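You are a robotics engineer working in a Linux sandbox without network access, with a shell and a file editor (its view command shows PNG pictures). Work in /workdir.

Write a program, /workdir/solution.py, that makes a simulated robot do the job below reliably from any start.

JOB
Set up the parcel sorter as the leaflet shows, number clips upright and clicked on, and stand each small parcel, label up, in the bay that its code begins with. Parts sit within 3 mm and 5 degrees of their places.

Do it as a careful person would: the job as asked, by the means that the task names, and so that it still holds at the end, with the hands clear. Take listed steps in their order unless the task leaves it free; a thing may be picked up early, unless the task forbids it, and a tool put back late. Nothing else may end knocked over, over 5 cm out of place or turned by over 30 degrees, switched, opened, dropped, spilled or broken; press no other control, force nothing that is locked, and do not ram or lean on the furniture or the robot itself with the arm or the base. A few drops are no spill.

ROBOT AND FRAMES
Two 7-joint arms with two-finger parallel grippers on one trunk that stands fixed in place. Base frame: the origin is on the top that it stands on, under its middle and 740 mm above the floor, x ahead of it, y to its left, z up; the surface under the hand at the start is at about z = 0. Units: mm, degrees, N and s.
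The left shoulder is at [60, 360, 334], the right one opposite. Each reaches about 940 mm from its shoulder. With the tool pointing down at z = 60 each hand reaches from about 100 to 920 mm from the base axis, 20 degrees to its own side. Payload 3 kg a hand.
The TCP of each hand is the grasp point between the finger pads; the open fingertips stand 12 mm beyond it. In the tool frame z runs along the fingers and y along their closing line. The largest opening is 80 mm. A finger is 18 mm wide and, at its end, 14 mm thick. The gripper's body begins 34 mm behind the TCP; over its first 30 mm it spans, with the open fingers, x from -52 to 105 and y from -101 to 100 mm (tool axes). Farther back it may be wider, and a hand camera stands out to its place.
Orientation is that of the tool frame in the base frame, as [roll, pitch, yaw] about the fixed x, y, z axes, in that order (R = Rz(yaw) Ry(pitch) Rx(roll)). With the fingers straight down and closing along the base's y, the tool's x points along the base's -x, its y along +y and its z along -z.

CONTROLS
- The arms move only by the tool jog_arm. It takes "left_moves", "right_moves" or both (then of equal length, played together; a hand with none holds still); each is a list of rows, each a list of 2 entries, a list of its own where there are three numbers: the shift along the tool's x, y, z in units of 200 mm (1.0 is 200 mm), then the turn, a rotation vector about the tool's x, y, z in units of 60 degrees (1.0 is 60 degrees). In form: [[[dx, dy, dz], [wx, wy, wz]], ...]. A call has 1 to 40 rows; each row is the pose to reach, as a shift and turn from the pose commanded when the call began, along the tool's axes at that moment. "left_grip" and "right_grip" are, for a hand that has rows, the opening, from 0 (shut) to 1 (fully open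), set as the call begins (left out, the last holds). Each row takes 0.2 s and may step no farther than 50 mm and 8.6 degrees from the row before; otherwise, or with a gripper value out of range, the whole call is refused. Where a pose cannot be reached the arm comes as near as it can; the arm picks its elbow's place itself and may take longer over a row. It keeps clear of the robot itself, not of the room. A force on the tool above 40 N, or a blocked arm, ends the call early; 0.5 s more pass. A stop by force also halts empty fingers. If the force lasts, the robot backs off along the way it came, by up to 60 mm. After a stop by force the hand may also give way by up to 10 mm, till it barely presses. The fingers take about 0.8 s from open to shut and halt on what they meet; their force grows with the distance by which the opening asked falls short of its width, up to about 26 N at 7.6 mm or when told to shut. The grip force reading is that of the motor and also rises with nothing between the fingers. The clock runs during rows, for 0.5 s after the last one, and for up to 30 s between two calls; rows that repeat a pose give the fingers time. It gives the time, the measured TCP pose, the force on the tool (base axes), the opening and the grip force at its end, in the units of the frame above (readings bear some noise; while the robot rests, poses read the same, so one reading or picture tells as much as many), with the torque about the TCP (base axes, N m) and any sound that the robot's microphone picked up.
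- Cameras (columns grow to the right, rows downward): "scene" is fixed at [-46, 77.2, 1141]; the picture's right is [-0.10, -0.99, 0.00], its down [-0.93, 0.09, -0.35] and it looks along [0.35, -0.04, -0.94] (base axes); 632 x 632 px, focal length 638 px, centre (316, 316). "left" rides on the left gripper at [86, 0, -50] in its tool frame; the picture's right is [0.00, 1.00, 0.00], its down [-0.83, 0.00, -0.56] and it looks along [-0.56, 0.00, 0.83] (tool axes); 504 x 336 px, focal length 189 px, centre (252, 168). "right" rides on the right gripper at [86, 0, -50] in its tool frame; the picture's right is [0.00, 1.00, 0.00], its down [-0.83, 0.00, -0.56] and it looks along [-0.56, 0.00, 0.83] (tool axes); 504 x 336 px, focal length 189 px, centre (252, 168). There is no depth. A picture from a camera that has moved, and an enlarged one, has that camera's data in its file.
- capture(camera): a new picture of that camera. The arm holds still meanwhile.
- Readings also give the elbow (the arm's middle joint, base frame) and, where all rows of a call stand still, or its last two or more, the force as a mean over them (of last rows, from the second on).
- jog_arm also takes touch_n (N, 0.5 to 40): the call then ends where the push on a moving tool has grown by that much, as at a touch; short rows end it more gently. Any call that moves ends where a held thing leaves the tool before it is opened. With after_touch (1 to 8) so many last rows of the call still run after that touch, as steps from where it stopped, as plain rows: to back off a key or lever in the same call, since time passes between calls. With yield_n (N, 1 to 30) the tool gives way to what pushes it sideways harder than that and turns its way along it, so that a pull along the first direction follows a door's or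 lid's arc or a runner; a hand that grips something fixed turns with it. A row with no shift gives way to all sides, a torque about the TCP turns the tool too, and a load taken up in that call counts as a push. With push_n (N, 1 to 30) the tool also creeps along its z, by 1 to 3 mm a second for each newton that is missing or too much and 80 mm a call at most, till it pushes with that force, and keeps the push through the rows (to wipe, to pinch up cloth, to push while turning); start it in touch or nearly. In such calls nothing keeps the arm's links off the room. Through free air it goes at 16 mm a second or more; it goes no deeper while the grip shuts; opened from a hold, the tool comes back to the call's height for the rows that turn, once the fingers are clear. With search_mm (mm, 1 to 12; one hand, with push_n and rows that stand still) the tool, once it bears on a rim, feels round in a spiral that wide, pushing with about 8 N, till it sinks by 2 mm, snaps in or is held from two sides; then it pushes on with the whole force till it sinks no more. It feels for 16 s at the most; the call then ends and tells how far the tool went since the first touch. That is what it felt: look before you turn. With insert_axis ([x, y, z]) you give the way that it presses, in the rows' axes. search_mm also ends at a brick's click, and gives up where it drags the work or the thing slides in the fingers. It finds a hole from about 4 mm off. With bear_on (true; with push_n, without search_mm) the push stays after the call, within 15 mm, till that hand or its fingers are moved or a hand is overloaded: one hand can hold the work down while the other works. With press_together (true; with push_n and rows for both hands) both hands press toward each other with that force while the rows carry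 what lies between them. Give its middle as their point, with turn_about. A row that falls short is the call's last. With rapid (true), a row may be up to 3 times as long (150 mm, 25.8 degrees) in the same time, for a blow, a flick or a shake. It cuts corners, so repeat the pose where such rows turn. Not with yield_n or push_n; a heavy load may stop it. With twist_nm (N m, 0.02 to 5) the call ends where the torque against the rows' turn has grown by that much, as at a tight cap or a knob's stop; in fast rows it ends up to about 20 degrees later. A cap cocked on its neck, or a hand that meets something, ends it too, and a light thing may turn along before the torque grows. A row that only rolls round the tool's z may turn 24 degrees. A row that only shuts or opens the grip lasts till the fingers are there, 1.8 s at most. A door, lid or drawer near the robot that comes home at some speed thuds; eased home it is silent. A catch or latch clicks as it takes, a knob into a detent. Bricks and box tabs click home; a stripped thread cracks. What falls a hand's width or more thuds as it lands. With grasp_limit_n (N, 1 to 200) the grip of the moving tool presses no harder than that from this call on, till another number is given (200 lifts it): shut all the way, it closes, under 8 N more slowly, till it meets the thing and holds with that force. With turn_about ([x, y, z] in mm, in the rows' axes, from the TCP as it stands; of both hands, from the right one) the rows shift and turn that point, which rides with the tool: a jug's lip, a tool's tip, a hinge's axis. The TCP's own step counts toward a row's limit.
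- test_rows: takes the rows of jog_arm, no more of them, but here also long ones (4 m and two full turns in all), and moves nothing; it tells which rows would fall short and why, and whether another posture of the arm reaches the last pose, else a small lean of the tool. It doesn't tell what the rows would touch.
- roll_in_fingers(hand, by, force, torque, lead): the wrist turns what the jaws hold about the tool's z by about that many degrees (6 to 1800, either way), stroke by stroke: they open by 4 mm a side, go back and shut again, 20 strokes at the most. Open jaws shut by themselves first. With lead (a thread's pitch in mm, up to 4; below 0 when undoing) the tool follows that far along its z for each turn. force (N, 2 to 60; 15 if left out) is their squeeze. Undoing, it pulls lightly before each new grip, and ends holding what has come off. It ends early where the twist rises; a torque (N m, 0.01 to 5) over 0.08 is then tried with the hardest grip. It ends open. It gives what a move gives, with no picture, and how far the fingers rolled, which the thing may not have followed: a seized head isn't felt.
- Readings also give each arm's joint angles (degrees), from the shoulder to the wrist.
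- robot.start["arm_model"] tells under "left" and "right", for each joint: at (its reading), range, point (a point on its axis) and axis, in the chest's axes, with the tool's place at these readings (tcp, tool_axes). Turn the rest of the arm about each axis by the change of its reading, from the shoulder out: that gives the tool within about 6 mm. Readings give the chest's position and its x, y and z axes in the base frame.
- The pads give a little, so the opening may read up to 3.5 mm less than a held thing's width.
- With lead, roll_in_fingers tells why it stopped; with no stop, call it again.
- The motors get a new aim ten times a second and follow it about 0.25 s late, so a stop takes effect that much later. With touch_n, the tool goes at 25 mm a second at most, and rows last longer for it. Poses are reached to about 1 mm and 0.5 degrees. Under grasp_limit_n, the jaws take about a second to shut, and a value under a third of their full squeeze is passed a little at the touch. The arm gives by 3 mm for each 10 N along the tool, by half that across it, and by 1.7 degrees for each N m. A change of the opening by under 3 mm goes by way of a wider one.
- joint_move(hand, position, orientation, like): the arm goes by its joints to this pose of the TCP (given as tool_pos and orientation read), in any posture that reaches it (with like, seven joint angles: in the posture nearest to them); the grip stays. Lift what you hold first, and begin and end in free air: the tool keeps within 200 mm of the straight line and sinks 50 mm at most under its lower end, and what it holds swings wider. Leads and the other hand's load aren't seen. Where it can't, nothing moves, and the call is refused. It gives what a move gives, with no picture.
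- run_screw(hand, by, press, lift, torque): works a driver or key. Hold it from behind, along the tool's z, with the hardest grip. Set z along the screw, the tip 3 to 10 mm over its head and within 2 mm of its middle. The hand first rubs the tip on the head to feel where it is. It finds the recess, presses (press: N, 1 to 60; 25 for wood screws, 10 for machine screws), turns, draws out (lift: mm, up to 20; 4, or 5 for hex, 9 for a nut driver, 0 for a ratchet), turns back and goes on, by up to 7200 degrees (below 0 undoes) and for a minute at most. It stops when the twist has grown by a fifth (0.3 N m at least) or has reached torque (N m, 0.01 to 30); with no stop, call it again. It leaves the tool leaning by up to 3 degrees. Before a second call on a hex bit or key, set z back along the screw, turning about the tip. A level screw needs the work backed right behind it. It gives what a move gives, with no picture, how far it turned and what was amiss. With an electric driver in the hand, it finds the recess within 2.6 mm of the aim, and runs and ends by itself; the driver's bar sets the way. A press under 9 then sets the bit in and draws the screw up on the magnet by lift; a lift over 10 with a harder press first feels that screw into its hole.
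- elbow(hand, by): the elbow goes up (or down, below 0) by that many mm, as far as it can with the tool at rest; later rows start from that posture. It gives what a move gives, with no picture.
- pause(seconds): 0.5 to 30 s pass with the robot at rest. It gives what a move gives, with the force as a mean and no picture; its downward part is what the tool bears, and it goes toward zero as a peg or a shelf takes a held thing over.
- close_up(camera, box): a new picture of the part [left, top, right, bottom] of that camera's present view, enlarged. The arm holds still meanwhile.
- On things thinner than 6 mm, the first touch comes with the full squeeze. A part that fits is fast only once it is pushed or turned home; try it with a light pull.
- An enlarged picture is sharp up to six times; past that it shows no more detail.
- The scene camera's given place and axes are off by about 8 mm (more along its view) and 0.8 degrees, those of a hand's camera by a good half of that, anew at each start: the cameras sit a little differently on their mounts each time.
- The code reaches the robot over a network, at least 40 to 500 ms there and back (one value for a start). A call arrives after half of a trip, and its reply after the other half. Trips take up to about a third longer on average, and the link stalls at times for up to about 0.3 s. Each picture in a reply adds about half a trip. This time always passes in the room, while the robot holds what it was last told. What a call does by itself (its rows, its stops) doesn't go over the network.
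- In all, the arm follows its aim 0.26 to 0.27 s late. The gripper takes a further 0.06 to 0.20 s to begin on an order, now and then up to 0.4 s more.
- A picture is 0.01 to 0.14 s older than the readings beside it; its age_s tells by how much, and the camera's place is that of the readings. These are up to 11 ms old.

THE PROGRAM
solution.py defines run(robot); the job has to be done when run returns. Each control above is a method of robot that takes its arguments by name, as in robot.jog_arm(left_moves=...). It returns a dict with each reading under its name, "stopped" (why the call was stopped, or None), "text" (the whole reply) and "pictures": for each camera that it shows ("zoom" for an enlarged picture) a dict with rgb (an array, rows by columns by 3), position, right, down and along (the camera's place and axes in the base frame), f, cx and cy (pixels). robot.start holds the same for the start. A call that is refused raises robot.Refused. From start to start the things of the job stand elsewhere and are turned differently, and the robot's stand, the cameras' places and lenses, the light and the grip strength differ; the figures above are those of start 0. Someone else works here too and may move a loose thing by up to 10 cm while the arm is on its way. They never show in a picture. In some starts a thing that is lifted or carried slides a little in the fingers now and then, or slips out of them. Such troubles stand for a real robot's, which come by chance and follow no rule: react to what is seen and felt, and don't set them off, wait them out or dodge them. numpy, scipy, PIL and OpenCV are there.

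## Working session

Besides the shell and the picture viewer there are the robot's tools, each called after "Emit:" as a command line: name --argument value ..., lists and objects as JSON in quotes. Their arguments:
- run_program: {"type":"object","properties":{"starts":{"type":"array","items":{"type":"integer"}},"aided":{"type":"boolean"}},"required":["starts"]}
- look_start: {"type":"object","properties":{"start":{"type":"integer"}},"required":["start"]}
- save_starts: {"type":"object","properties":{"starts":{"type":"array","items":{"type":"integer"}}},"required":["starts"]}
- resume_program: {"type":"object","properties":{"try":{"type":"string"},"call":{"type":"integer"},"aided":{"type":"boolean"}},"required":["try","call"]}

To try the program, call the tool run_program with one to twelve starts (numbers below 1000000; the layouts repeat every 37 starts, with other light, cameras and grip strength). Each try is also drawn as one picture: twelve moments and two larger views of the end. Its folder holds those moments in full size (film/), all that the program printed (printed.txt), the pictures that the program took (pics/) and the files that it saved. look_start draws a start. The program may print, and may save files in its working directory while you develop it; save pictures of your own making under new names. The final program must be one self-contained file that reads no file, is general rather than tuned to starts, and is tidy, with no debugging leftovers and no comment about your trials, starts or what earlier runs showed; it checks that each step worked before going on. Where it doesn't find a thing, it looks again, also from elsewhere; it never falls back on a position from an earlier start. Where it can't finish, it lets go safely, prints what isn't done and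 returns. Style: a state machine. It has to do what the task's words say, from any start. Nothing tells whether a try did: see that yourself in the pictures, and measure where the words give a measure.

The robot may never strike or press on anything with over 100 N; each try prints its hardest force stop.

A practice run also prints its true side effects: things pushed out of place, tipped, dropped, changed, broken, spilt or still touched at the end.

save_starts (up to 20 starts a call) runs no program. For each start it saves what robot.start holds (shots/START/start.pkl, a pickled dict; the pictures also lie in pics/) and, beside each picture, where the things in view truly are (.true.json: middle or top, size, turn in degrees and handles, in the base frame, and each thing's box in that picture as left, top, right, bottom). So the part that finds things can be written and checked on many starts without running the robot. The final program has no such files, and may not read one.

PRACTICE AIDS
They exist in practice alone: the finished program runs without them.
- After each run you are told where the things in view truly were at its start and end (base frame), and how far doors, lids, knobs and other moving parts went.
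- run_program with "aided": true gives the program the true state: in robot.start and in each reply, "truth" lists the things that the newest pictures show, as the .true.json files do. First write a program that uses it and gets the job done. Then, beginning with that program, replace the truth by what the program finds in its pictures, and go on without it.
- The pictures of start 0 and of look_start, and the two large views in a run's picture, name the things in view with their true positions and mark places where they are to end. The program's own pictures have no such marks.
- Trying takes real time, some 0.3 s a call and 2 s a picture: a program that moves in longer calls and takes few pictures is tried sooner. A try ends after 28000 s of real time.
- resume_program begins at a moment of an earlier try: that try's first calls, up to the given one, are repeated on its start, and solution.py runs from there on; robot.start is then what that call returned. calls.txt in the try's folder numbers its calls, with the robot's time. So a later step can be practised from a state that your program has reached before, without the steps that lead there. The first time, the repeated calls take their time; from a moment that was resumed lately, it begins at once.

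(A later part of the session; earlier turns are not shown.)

View /workdir/v/ends.png

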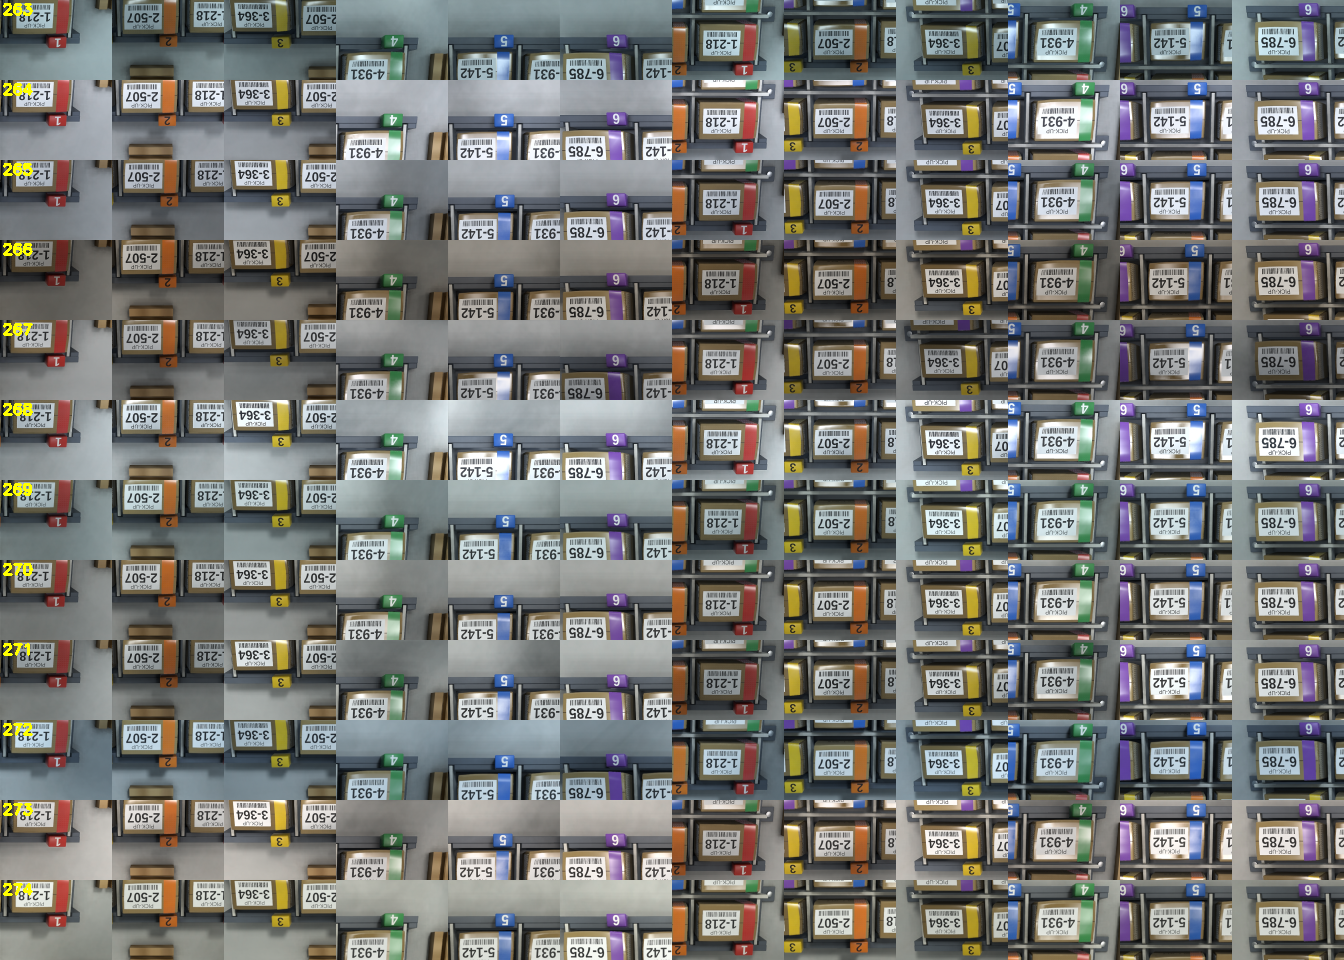

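Emit:
run_program --starts '[275,276,277,278,279,280,281,282,283,284,285,286]'

```text
start 275: the program ran to its end; ended at 1255 s after 783 calls; force stops 0; side effects: none; picture: runs/056_start275/film.png
truly, at the start (base frame, mm): short divider middle [296.0, 352.0, 22.0], turned 0.0 degrees; short divider middle [296.0, 314.0, 22.0], turned 0.0 degrees; short divider middle [296.0, 276.0, 22.0], turned 0.0 degrees; short divider middle [296.0, 238.0, 22.0], turned 0.0 degrees; long divider middle [466.0, 5.0, 22.0], turned -90.0 degrees; small parcel middle [423.0, -437.0, 31.0], turned -30.0 degrees; small parcel middle [540.0, -376.0, 36.0], turned -149.0 degrees; small parcel middle [137.0, -199.0, 28.0], turned 21.0 degrees; small parcel middle [465.0, -271.0, 34.0], turned 23.0 degrees; small parcel middle [359.0, -266.0, 29.0], turned -107.0 degrees; small parcel middle [216.0, -375.0, 38.0], turned 110.0 degrees; number clip middle [572.0, 411.0, 10.0], turned -174.0 degrees; number clip middle [440.0, 243.0, 10.0], turned 38.0 degrees; number clip middle [178.0, 10.0, 10.0], turned 134.0 degrees; number clip middle [587.0, 310.0, 10.0], turned 59.0 degrees; number clip middle [522.0, 364.0, 10.0], turned -155.0 degrees
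truly, at the end (base frame, mm): short divider middle [312.0, -152.0, 24.0], turned 0.0 degrees; short divider middle [311.0, -47.0, 24.0], turned 0.0 degrees; short divider middle [311.0, 58.0, 24.0], turned 0.0 degrees; short divider middle [311.0, 163.0, 24.0], turned 0.0 degrees; long divider middle [311.0, 6.0, 24.0], turned -90.0 degrees; small parcel middle [347.0, 109.0, 37.0], turned -90.0 degrees; small parcel middle [347.0, 5.0, 42.0], turned -90.0 degrees; small parcel middle [347.0, -100.0, 34.0], turned -90.0 degrees; small parcel middle [275.0, 109.0, 40.0], turned -90.0 degrees; small parcel middle [274.0, 4.0, 35.0], turned -90.0 degrees; small parcel middle [276.0, -100.0, 44.0], turned -90.0 degrees; number clip middle [388.0, 138.0, 52.0], turned -90.0 degrees; number clip middle [388.0, 33.0, 52.0], turned -90.0 degrees; number clip middle [388.0, -72.0, 52.0], turned -90.0 degrees; number clip middle [234.0, 138.0, 52.0], turned -90.0 degrees; number clip middle [234.0, 33.0, 52.0], turned -90.0 degrees
Setback: the fingers did not shut on clip 1.

start 276: the program ran to its end; ended at 1167 s after 787 calls; force stops 0; side effects: none; picture: runs/056_start276/film.png
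truly, at the start (base frame, mm): short divider middle [296.0, 502.0, 22.0], turned 0.0 degrees; short divider middle [296.0, 464.0, 22.0], turned 0.0 degrees; short divider middle [296.0, 426.0, 22.0], turned 0.0 degrees; short divider middle [296.0, 388.0, 22.0], turned 0.0 degrees; long divider middle [466.0, 155.0, 22.0], turned -90.0 degrees; small parcel middle [318.0, -245.0, 31.0], turned -156.0 degrees; small parcel middle [185.0, -77.0, 36.0], turned -122.0 degrees; small parcel middle [110.0, 133.0, 28.0], turned -69.0 degrees; small parcel middle [471.0, -118.0, 34.0], turned 56.0 degrees; small parcel middle [204.0, -269.0, 29.0], turned -167.0 degrees; small parcel middle [94.0, -159.0, 38.0], turned -94.0 degrees; number clip middle [452.0, 556.0, 10.0], turned 64.0 degrees; number clip middle [505.0, 554.0, 10.0], turned -22.0 degrees; number clip middle [445.0, 361.0, 10.0], turned -15.0 degrees; number clip middle [413.0, 244.0, 10.0], turned 138.0 degrees; number clip middle [182.0, 265.0, 10.0], turned 74.0 degrees
truly, at the end (base frame, mm): short divider middle [311.0, -2.0, 24.0], turned 0.0 degrees; short divider middle [310.0, 103.0, 24.0], turned 0.0 degrees; short divider middle [310.0, 208.0, 24.0], turned 0.0 degrees; short divider middle [310.0, 313.0, 24.0], turned 0.0 degrees; long divider middle [311.0, 156.0, 24.0], turned -90.0 degrees; small parcel middle [346.0, 260.0, 37.0], turned -90.0 degrees; small parcel middle [347.0, 155.0, 42.0], turned -90.0 degrees; small parcel middle [346.0, 51.0, 34.0], turned -90.0 degrees; small parcel middle [275.0, 261.0, 40.0], turned -90.0 degrees; small parcel middle [274.0, 156.0, 35.0], turned -90.0 degrees; small parcel middle [276.0, 49.0, 44.0], turned -90.0 degrees; number clip middle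 [388.0, 288.0, 52.0], turned -90.0 degrees; number clip middle [388.0, 183.0, 52.0], turned -90.0 degrees; number clip middle [388.0, 78.0, 52.0], turned -90.0 degrees; number clip middle [234.0, 288.0, 52.0], turned -90.0 degrees; number clip middle [234.0, 183.0, 52.0], turned -90.0 degrees
Setback: clip 4 slipped out of the fingers.
Setback: the fingers did not shut on parcel 1.

start 277: the program ran to its end; ended at 1342 s after 812 calls; force stops 0; side effects: none; picture: runs/056_start277/film.png
truly, at the start (base frame, mm): short divider middle [296.0, 102.0, 22.0], turned 0.0 degrees; short divider middle [296.0, 64.0, 22.0], turned 0.0 degrees; short divider middle [296.0, 26.0, 22.0], turned 0.0 degrees; short divider middle [296.0, -12.0, 22.0], turned 0.0 degrees; long divider middle [466.0, -245.0, 22.0], turned -90.0 degrees; small parcel middle [426.0, -753.0, 31.0], turned 88.0 degrees; small parcel middle [566.0, -643.0, 36.0], turned 16.0 degrees; small parcel middle [521.0, -537.0, 28.0], turned 169.0 degrees; small parcel middle [196.0, -471.0, 34.0], turned -34.0 degrees; small parcel middle [404.0, -529.0, 29.0], turned 157.0 degrees; small parcel middle [208.0, -598.0, 38.0], turned -102.0 degrees; number clip middle [445.0, 115.0, 10.0], turned 141.0 degrees; number clip middle [453.0, 182.0, 10.0], turned -69.0 degrees; number clip middle [428.0, -157.0, 10.0], turned 174.0 degrees; number clip middle [430.0, -196.0, 10.0], turned 28.0 degrees; number clip middle [418.0, 4.0, 10.0], turned -86.0 degrees
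truly, at the end (base frame, mm): short divider middle [311.0, -403.0, 24.0], turned 0.0 degrees; short divider middle [311.0, -298.0, 24.0], turned 0.0 degrees; short divider middle [311.0, -193.0, 24.0], turned 0.0 degrees; short divider middle [311.0, -88.0, 24.0], turned 0.0 degrees; long divider middle [311.0, -245.0, 24.0], turned -90.0 degrees; small parcel middle [347.0, -141.0, 37.0], turned -90.0 degrees; small parcel middle [348.0, -245.0, 42.0], turned -90.0 degrees; small parcel middle [347.0, -350.0, 34.0], turned -90.0 degrees; small parcel middle [275.0, -140.0, 40.0], turned -90.0 degrees; small parcel middle [274.0, -245.0, 35.0], turned -90.0 degrees; small parcel middle [276.0, -351.0, 44.0], turned -90.0 degrees; number clip middle [388.0, -112.0, 52.0], turned -90.0 degrees; number clip middle [388.0, -217.0, 52.0], turned -90.0 degrees; number clip middle [388.0, -322.0, 52.0], turned -90.0 degrees; number clip middle [234.0, -112.0, 52.0], turned -90.0 degrees; number clip middle [234.0, -217.0, 52.0], turned -90.0 degrees
Setback: the fingers did not shut on clip 1.
Setback: parcel 6 slipped out of the fingers.

start 278: the program ran to its end; ended at 1096 s after 712 calls; force stops 0; side effects: none; picture: runs/056_start278/film.png
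truly, at the start (base frame, mm): short divider middle [296.0, 402.0, 22.0], turned 0.0 degrees; short divider middle [296.0, 364.0, 22.0], turned 0.0 degrees; short divider middle [296.0, 326.0, 22.0], turned 0.0 degrees; short divider middle [296.0, 288.0, 22.0], turned 0.0 degrees; long divider middle [466.0, 55.0, 22.0], turned -90.0 degrees; small parcel middle [368.0, -307.0, 31.0], turned 170.0 degrees; small parcel middle [520.0, -395.0, 36.0], turned 17.0 degrees; small parcel middle [107.0, -155.0, 28.0], turned 175.0 degrees; small parcel middle [385.0, -206.0, 34.0], turned -178.0 degrees; small parcel middle [526.0, -257.0, 29.0], turned 79.0 degrees; small parcel middle [190.0, -278.0, 38.0], turned 168.0 degrees; number clip middle [123.0, 97.0, 10.0], turned -45.0 degrees; number clip middle [430.0, 324.0, 10.0], turned -85.0 degrees; number clip middle [424.0, -29.0, 10.0], turned 84.0 degrees; number clip middle [462.0, 265.0, 10.0], turned -126.0 degrees; number clip middle [488.0, 333.0, 10.0], turned -40.0 degrees
truly, at the end (base frame, mm): short divider middle [311.0, -102.0, 24.0], turned 180.0 degrees; short divider middle [311.0, 3.0, 24.0], turned 0.0 degrees; short divider middle [311.0, 108.0, 24.0], turned 0.0 degrees; short divider middle [312.0, 213.0, 24.0], turned 0.0 degrees; long divider middle [311.0, 56.0, 24.0], turned -90.0 degrees; small parcel middle [346.0, 161.0, 37.0], turned -90.0 degrees; small parcel middle [347.0, 55.0, 42.0], turned -90.0 degrees; small parcel middle [347.0, -50.0, 34.0], turned -90.0 degrees; small parcel middle [276.0, 161.0, 40.0], turned -90.0 degrees; small parcel middle [274.0, 54.0, 35.0], turned -90.0 degrees; small parcel middle [275.0, -50.0, 44.0], turned -90.0 degrees; number clip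 middle [388.0, 188.0, 52.0], turned -90.0 degrees; number clip middle [388.0, 83.0, 52.0], turned -90.0 degrees; number clip middle [388.0, -22.0, 52.0], turned -90.0 degrees; number clip middle [234.0, 188.0, 52.0], turned -90.0 degrees; number clip middle [234.0, 83.0, 52.0], turned -90.0 degrees

start 279: the program ran to its end; ended at 1167 s after 733 calls; force stops 0; side effects: none; picture: runs/056_start279/film.png
truly, at the start (base frame, mm): short divider middle [296.0, 102.0, 22.0], turned 0.0 degrees; short divider middle [296.0, 64.0, 22.0], turned 0.0 degrees; short divider middle [296.0, 26.0, 22.0], turned 0.0 degrees; short divider middle [296.0, -12.0, 22.0], turned 0.0 degrees; long divider middle [466.0, -245.0, 22.0], turned -90.0 degrees; small parcel middle [378.0, -682.0, 31.0], turned -105.0 degrees; small parcel middle [530.0, -687.0, 36.0], turned -132.0 degrees; small parcel middle [189.0, -499.0, 28.0], turned -88.0 degrees; small parcel middle [528.0, -529.0, 34.0], turned -137.0 degrees; small parcel middle [340.0, -505.0, 29.0], turned -50.0 degrees; small parcel middle [189.0, -686.0, 38.0], turned 51.0 degrees; number clip middle [405.0, 3.0, 10.0], turned 174.0 degrees; number clip middle [438.0, 106.0, 10.0], turned -44.0 degrees; number clip middle [571.0, 145.0, 10.0], turned -158.0 degrees; number clip middle [445.0, -38.0, 10.0], turned 173.0 degrees; number clip middle [418.0, -189.0, 10.0], turned -1.0 degrees
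truly, at the end (base frame, mm): short divider middle [311.0, -403.0, 24.0], turned 0.0 degrees; short divider middle [311.0, -298.0, 24.0], turned 0.0 degrees; short divider middle [312.0, -193.0, 24.0], turned 0.0 degrees; short divider middle [312.0, -88.0, 24.0], turned 0.0 degrees; long divider middle [311.0, -246.0, 24.0], turned -90.0 degrees; small parcel middle [347.0, -140.0, 37.0], turned -90.0 degrees; small parcel middle [348.0, -245.0, 42.0], turned -90.0 degrees; small parcel middle [347.0, -350.0, 34.0], turned -90.0 degrees; small parcel middle [276.0, -140.0, 40.0], turned -90.0 degrees; small parcel middle [275.0, -246.0, 35.0], turned -90.0 degrees; small parcel middle [276.0, -350.0, 44.0], turned -90.0 degrees; number clip middle [388.0, -112.0, 52.0], turned -89.0 degrees; number clip middle [388.0, -217.0, 52.0], turned -90.0 degrees; number clip middle [388.0, -322.0, 52.0], turned -90.0 degrees; number clip middle [234.0, -112.0, 52.0], turned -90.0 degrees; number clip middle [234.0, -217.0, 52.0], turned -90.0 degrees
Setback: parcel 5 slipped out of the fingers.

start 280: the program ran to its end; ended at 1230 s after 783 calls; force stops 0; side effects: none; picture: runs/056_start280/film.png
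truly, at the start (base frame, mm): short divider middle [296.0, -98.0, 22.0], turned 0.0 degrees; short divider middle [296.0, -136.0, 22.0], turned 0.0 degrees; short divider middle [296.0, -174.0, 22.0], turned 0.0 degrees; short divider middle [296.0, -212.0, 22.0], turned 0.0 degrees; long divider middle [466.0, -445.0, 22.0], turned -90.0 degrees; small parcel middle [348.0, -865.0, 31.0], turned -44.0 degrees; small parcel middle [558.0, -818.0, 36.0], turned -9.0 degrees; small parcel middle [254.0, -694.0, 28.0], turned -8.0 degrees; small parcel middle [528.0, -691.0, 34.0], turned -171.0 degrees; small parcel middle [60.0, -619.0, 29.0], turned 166.0 degrees; small parcel middle [186.0, -965.0, 38.0], turned -21.0 degrees; number clip middle [431.0, -239.0, 10.0], turned 125.0 degrees; number clip middle [440.0, -83.0, 10.0], turned 74.0 degrees; number clip middle [435.0, -184.0, 10.0], turned -117.0 degrees; number clip middle [178.0, -184.0, 10.0], turned 117.0 degrees; number clip middle [509.0, -206.0, 10.0], turned 76.0 degrees
truly, at the end (base frame, mm): short divider middle [311.0, -603.0, 24.0], turned -180.0 degrees; short divider middle [311.0, -498.0, 24.0], turned 0.0 degrees; short divider middle [311.0, -393.0, 24.0], turned 0.0 degrees; short divider middle [311.0, -288.0, 24.0], turned 0.0 degrees; long divider middle [311.0, -446.0, 24.0], turned -90.0 degrees; small parcel middle [347.0, -340.0, 37.0], turned -90.0 degrees; small parcel middle [348.0, -445.0, 42.0], turned -90.0 degrees; small parcel middle [347.0, -550.0, 34.0], turned -90.0 degrees; small parcel middle [275.0, -338.0, 40.0], turned -90.0 degrees; small parcel middle [275.0, -444.0, 35.0], turned -90.0 degrees; small parcel middle [275.0, -551.0, 44.0], turned -90.0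 degrees; number clip middle [388.0, -312.0, 52.0], turned -90.0 degrees; number clip middle [388.0, -417.0, 52.0], turned -90.0 degrees; number clip middle [388.0, -522.0, 52.0], turned -90.0 degrees; number clip middle [234.0, -312.0, 52.0], turned -90.0 degrees; number clip middle [234.0, -417.0, 52.0], turned -90.0 degrees
Setback: clip 1 slipped out of the fingers.
Setback: the hand met something on its way to parcel 4.

start 281: the program ran to its end; ended at 1428 s after 924 calls; force stops 0; side effects: none; picture: runs/056_start281/film.png
truly, at the start (base frame, mm): short divider middle [246.0, 152.0, 22.0], turned 0.0 degrees; short divider middle [246.0, 114.0, 22.0], turned 0.0 degrees; short divider middle [246.0, 76.0, 22.0], turned 0.0 degrees; short divider middle [246.0, 38.0, 22.0], turned 0.0 degrees; long divider middle [416.0, -195.0, 22.0], turned -90.0 degrees; small parcel middle [315.0, -697.0, 31.0], turned -136.0 degrees; small parcel middle [518.0, -610.0, 36.0], turned 57.0 degrees; small parcel middle [272.0, -581.0, 28.0], turned -99.0 degrees; small parcel middle [169.0, -485.0, 34.0], turned -59.0 degrees; small parcel middle [523.0, -492.0, 29.0], turned -18.0 degrees; small parcel middle [33.0, -548.0, 38.0], turned 103.0 degrees; number clip middle [456.0, -91.0, 10.0], turned -121.0 degrees; number clip middle [376.0, 87.0, 10.0], turned 148.0 degrees; number clip middle [365.0, -267.0, 10.0], turned -31.0 degrees; number clip middle [372.0, -20.0, 10.0], turned -49.0 degrees; number clip middle [576.0, 52.0, 10.0], turned -152.0 degrees
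truly, at the end (base frame, mm): short divider middle [260.0, -352.0, 24.0], turned 0.0 degrees; short divider middle [260.0, -247.0, 24.0], turned 0.0 degrees; long divider middle [260.0, -195.0, 24.0], turned -90.0 degrees; small parcel middle [297.0, -195.0, 42.0], turned -90.0 degrees; small parcel middle [295.0, -300.0, 34.0], turned -90.0 degrees; small parcel middle [224.0, -194.0, 35.0], turned -90.0 degrees; small parcel middle [226.0, -300.0, 44.0], turned -90.0 degrees; number clip middle [629.0, 39.0, 10.0], turned -137.0 degrees; number clip middle [184.0, -272.0, 52.0], turned -90.0 degrees
Setback: the hand met something on its way to clip 3.
Setback: the fingers did not shut on clip 5.
Setback: there is no way to move clip 5.
Setback: clip 6 does not go into its place.
Setback: there is no way to move clip 5.
Setback: there is no way to move clip 5.
Setback: parcel 1 slipped out of the fingers.
Setback: parcel 2 does not sit as it should.
Not done: clip 5.

start 282: the program ran to its end; ended at 1036 s after 648 calls; force stops 0; side effects: none; picture: runs/056_start282/film.png
truly, at the start (base frame, mm): short divider middle [296.0, 402.0, 22.0], turned 0.0 degrees; short divider middle [296.0, 364.0, 22.0], turned 0.0 degrees; short divider middle [296.0, 326.0, 22.0], turned 0.0 degrees; short divider middle [296.0, 288.0, 22.0], turned 0.0 degrees; long divider middle [466.0, 55.0, 22.0], turned -90.0 degrees; small parcel middle [384.0, -248.0, 31.0], turned 81.0 degrees; small parcel middle [525.0, -385.0, 36.0], turned -4.0 degrees; small parcel middle [147.0, -20.0, 28.0], turned 164.0 degrees; small parcel middle [521.0, -243.0, 34.0], turned 112.0 degrees; small parcel middle [222.0, -157.0, 29.0], turned 145.0 degrees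; small parcel middle [196.0, -290.0, 38.0], turned -68.0 degrees; number clip middle [403.0, 367.0, 10.0], turned -84.0 degrees; number clip middle [464.0, 367.0, 10.0], turned 84.0 degrees; number clip middle [457.0, 295.0, 10.0], turned -130.0 degrees; number clip middle [434.0, 453.0, 10.0], turned 143.0 degrees; number clip middle [498.0, 433.0, 10.0], turned -56.0 degrees
truly, at the end (base frame, mm): short divider middle [311.0, -102.0, 24.0], turned 0.0 degrees; short divider middle [311.0, 3.0, 24.0], turned 0.0 degrees; short divider middle [311.0, 108.0, 24.0], turned 0.0 degrees; short divider middle [312.0, 213.0, 24.0], turned 0.0 degrees; long divider middle [311.0, 55.0, 24.0], turned -90.0 degrees; small parcel middle [347.0, 160.0, 37.0], turned -90.0 degrees; small parcel middle [347.0, 55.0, 42.0], turned -90.0 degrees; small parcel middle [347.0, -49.0, 34.0], turned -90.0 degrees; small parcel middle [276.0, 160.0, 40.0], turned -90.0 degrees; small parcel middle [275.0, 54.0, 35.0], turned -90.0 degrees; small parcel middle [277.0, -51.0, 44.0], turned -90.0 degrees; number clip middle [388.0, 188.0, 52.0], turned -90.0 degrees; number clip middle [388.0, 83.0, 52.0], turned -90.0 degrees; number clip middle [388.0, -22.0, 52.0], turned -90.0 degrees; number clip middle [234.0, 188.0, 52.0], turned -90.0 degrees; number clip middle [234.0, 83.0, 52.0], turned -90.0 degrees

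start 283: the program ran to its end; ended at 942 s after 577 calls; force stops 0; side effects: none; picture: runs/056_start283/film.png
truly, at the start (base frame, mm): short divider middle [296.0, 302.0, 22.0], turned 0.0 degrees; short divider middle [296.0, 264.0, 22.0], turned 0.0 degrees; short divider middle [296.0, 226.0, 22.0], turned 0.0 degrees; short divider middle [296.0, 188.0, 22.0], turned 0.0 degrees; long divider middle [466.0, -45.0, 22.0], turned -90.0 degrees; small parcel middle [447.0, -295.0, 31.0], turned -2.0 degrees; small parcel middle [308.0, -586.0, 36.0], turned 172.0 degrees; small parcel middle [212.0, -289.0, 28.0], turned 92.0 degrees; small parcel middle [543.0, -449.0, 34.0], turned -35.0 degrees; small parcel middle [92.0, -196.0, 29.0], turned -41.0 degrees; small parcel middle [226.0, -449.0, 38.0], turned 103.0 degrees; number clip middle [436.0, 116.0, 10.0], turned -103.0 degrees; number clip middle [460.0, 170.0, 10.0], turned -56.0 degrees; number clip middle [606.0, 250.0, 10.0], turned -120.0 degrees; number clip middle [410.0, 175.0, 10.0], turned -150.0 degrees; number clip middle [424.0, 306.0, 10.0], turned -153.0 degrees
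truly, at the end (base frame, mm): short divider middle [311.0, -202.0, 24.0], turned 0.0 degrees; short divider middle [311.0, -97.0, 24.0], turned 0.0 degrees; short divider middle [311.0, 8.0, 24.0], turned 0.0 degrees; short divider middle [310.0, 113.0, 24.0], turned 0.0 degrees; long divider middle [311.0, -44.0, 24.0], turned -90.0 degrees; small parcel middle [346.0, 59.0, 37.0], turned -90.0 degrees; small parcel middle [347.0, -45.0, 42.0], turned -90.0 degrees; small parcel middle [347.0, -150.0, 34.0], turned -90.0 degrees; small parcel middle [275.0, 59.0, 40.0], turned -90.0 degrees; small parcel middle [275.0, -46.0, 35.0], turned -90.0 degrees; small parcel middle [276.0, -151.0, 44.0], turned -90.0 degrees; number clip middle [388.0, 88.0, 52.0], turned -90.0 degrees; number clip middle [388.0, -17.0, 52.0], turned -90.0 degrees; number clip middle [388.0, -122.0, 52.0], turned -90.0 degrees; number clip middle [234.0, 88.0, 52.0], turned -90.0 degrees; number clip middle [234.0, -17.0, 52.0], turned -90.0 degrees

start 284: the program ran to its end; ended at 1190 s after 748 calls; force stops 0; side effects: none; picture: runs/056_start284/film.png
truly, at the start (base frame, mm): short divider middle [296.0, 2.0, 22.0], turned 0.0 degrees; short divider middle [296.0, -36.0, 22.0], turned 0.0 degrees; short divider middle [296.0, -74.0, 22.0], turned 0.0 degrees; short divider middle [296.0, -112.0, 22.0], turned 0.0 degrees; long divider middle [466.0, -345.0, 22.0], turned -90.0 degrees; small parcel middle [72.0, -736.0, 36.0], turned -57.0 degrees; small parcel middle [582.0, -580.0, 34.0], turned -63.0 degrees; small parcel middle [367.0, -607.0, 29.0], turned 66.0 degrees; small parcel middle [422.0, -754.0, 38.0], turned 58.0 degrees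; number clip middle [162.0, -183.0, 10.0], turned -166.0 degrees; number clip middle [486.0, 16.0, 10.0], turned -170.0 degrees; number clip middle [417.0, -254.0, 10.0], turned -79.0 degrees; number clip middle [431.0, -352.0, 10.0], turned 84.0 degrees; number clip middle [411.0, -109.0, 10.0], turned 10.0 degrees; number clip middle [484.0, -36.0, 10.0], turned 55.0 degrees; sorter leaflet middle [635.0, -258.0, 133.0], turned -91.0 degrees
truly, at the end (base frame, mm): short divider middle [312.0, -503.0, 24.0], turned 0.0 degrees; short divider middle [311.0, -398.0, 24.0], turned 0.0 degrees; short divider middle [311.0, -293.0, 24.0], turned 0.0 degrees; short divider middle [310.0, -188.0, 24.0], turned 0.0 degrees; long divider middle [311.0, -346.0, 24.0], turned -90.0 degrees; small parcel middle [347.0, -241.0, 37.0], turned -90.0 degrees; small parcel middle [348.0, -345.0, 42.0], turned -90.0 degrees; small parcel middle [347.0, -450.0, 34.0], turned -90.0 degrees; small parcel middle [276.0, -240.0, 40.0], turned -90.0 degrees; small parcel middle [275.0, -346.0, 35.0], turned -90.0 degrees; small parcel middle [276.0, -451.0, 44.0], turned -90.0 degrees; number clip middle [388.0, -212.0, 52.0], turned -90.0 degrees; number clip middle [388.0, -317.0, 52.0], turned -90.0 degrees; number clip middle [388.0, -422.0, 52.0], turned -90.0 degrees; number clip middle [234.0, -212.0, 52.0], turned -90.0 degrees; number clip middle [234.0, -317.0, 52.0], turned -90.0 degrees
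Setback: parcel 6 does not sit as it should.

start 285: the program ran to its end; ended at 1482 s after 903 calls; force stops 4, the hardest at 54 N; side effects: none; picture: runs/056_start285/film.png
truly, at the start (base frame, mm): short divider middle [246.0, 402.0, 22.0], turned 0.0 degrees; short divider middle [246.0, 364.0, 22.0], turned 0.0 degrees; short divider middle [246.0, 326.0, 22.0], turned 0.0 degrees; short divider middle [246.0, 288.0, 22.0], turned 0.0 degrees; long divider middle [416.0, 55.0, 22.0], turned -90.0 degrees; small parcel middle [225.0, -207.0, 31.0], turned 72.0 degrees; small parcel middle [430.0, -248.0, 36.0], turned -95.0 degrees; small parcel middle [306.0, -350.0, 34.0], turned 60.0 degrees; small parcel middle [539.0, -421.0, 38.0], turned 152.0 degrees; number clip middle [400.0, 288.0, 10.0], turned -156.0 degrees; number clip middle [450.0, 382.0, 10.0], turned -5.0 degrees; number clip middle [452.0, 200.0, 10.0], turned -129.0 degrees; number clip middle [369.0, 108.0, 10.0], turned 101.0 degrees; number clip middle [580.0, 391.0, 10.0], turned 106.0 degrees; number clip middle [435.0, 461.0, 10.0], turned -98.0 degrees; sorter leaflet middle [580.0, 55.0, 133.0], turned -90.0 degrees
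truly, at the end (base frame, mm): short divider middle [261.0, -103.0, 24.0], turned 0.0 degrees; short divider middle [261.0, 2.0, 24.0], turned 0.0 degrees; short divider middle [261.0, 107.0, 24.0], turned 0.0 degrees; short divider middle [260.0, 212.0, 24.0], turned 0.0 degrees; long divider middle [261.0, 55.0, 24.0], turned -90.0 degrees; small parcel middle [297.0, 158.0, 37.0], turned -90.0 degrees; small parcel middle [298.0, 55.0, 42.0], turned -90.0 degrees; small parcel middle [296.0, -50.0, 34.0], turned -90.0 degrees; small parcel middle [226.0, 160.0, 40.0], turned -90.0 degrees; small parcel middle [224.0, 55.0, 35.0], turned -90.0 degrees; small parcel middle [226.0, -50.0, 44.0], turned -90.0 degrees; number clip middle [338.0, 188.0, 52.0], turned -90.0 degrees; number clip middle [338.0, 83.0, 52.0], turned -90.0 degrees; number clip middle [338.0, -22.0, 52.0], turned -90.0 degrees; number clip middle [184.0, 188.0, 52.0], turned -90.0 degrees; number clip middle [184.0, 83.0, 52.0], turned -90.0 degrees
Setback: long divider slipped out of the fingers.
Setback: the left arm does not move smoothly here.
Setback: the left arm does not move smoothly here.
Setback: the left arm does not reach parcel 3.
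Setback: parcel 3 does not sit as it should.

start 286: the program ran to its end; ended at 1134 s after 778 calls; force stops 0; side effects: none; picture: runs/056_start286/film.png
truly, at the start (base frame, mm): short divider middle [296.0, 302.0, 22.0], turned 0.0 degrees; short divider middle [296.0, 264.0, 22.0], turned 0.0 degrees; short divider middle [296.0, 226.0, 22.0], turned 0.0 degrees; short divider middle [296.0, 188.0, 22.0], turned 0.0 degrees; long divider middle [466.0, -45.0, 22.0], turned -90.0 degrees; small parcel middle [431.0, -461.0, 31.0], turned -42.0 degrees; small parcel middle [573.0, -452.0, 36.0], turned 141.0 degrees; small parcel middle [52.0, -172.0, 28.0], turned -25.0 degrees; small parcel middle [530.0, -348.0, 34.0], turned -12.0 degrees; small parcel middle [325.0, -344.0, 29.0], turned 53.0 degrees; small parcel middle [208.0, -427.0, 38.0], turned 160.0 degrees; number clip middle [513.0, 217.0, 10.0], turned -30.0 degrees; number clip middle [178.0, 118.0, 10.0], turned -149.0 degrees; number clip middle [440.0, 283.0, 10.0], turned -128.0 degrees; number clip middle [179.0, 48.0, 10.0], turned -61.0 degrees; number clip middle [433.0, 138.0, 10.0], turned 39.0 degrees
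truly, at the end (base frame, mm): short divider middle [311.0, -203.0, 24.0], turned 0.0 degrees; short divider middle [311.0, -98.0, 24.0], turned 0.0 degrees; short divider middle [311.0, 7.0, 24.0], turned 0.0 degrees; short divider middle [311.0, 112.0, 24.0], turned 0.0 degrees; long divider middle [311.0, -45.0, 24.0], turned -90.0 degrees; small parcel middle [346.0, 60.0, 37.0], turned -90.0 degrees; small parcel middle [347.0, -45.0, 42.0], turned -90.0 degrees; small parcel middle [346.0, -151.0, 34.0], turned -90.0 degrees; small parcel middle [275.0, 60.0, 40.0], turned -93.0 degrees; small parcel middle [274.0, -45.0, 35.0], turned -90.0 degrees; small parcel middle [275.0, -151.0, 44.0], turned -90.0 degrees; number clip middle [388.0, 88.0, 52.0], turned -90.0 degrees; number clip middle [388.0, -17.0, 52.0], turned -90.0 degrees; number clip middle [388.0, -122.0, 52.0], turned -90.0 degrees; number clip middle [234.0, 88.0, 52.0], turned -89.0 degrees; number clip middle [234.0, -17.0, 52.0], turned -90.0 degrees
Setback: the fingers did not shut on clip 1.
Setback: clip 1 slipped out of the fingers.
Setback: parcel 4 slipped out of the fingers.
```

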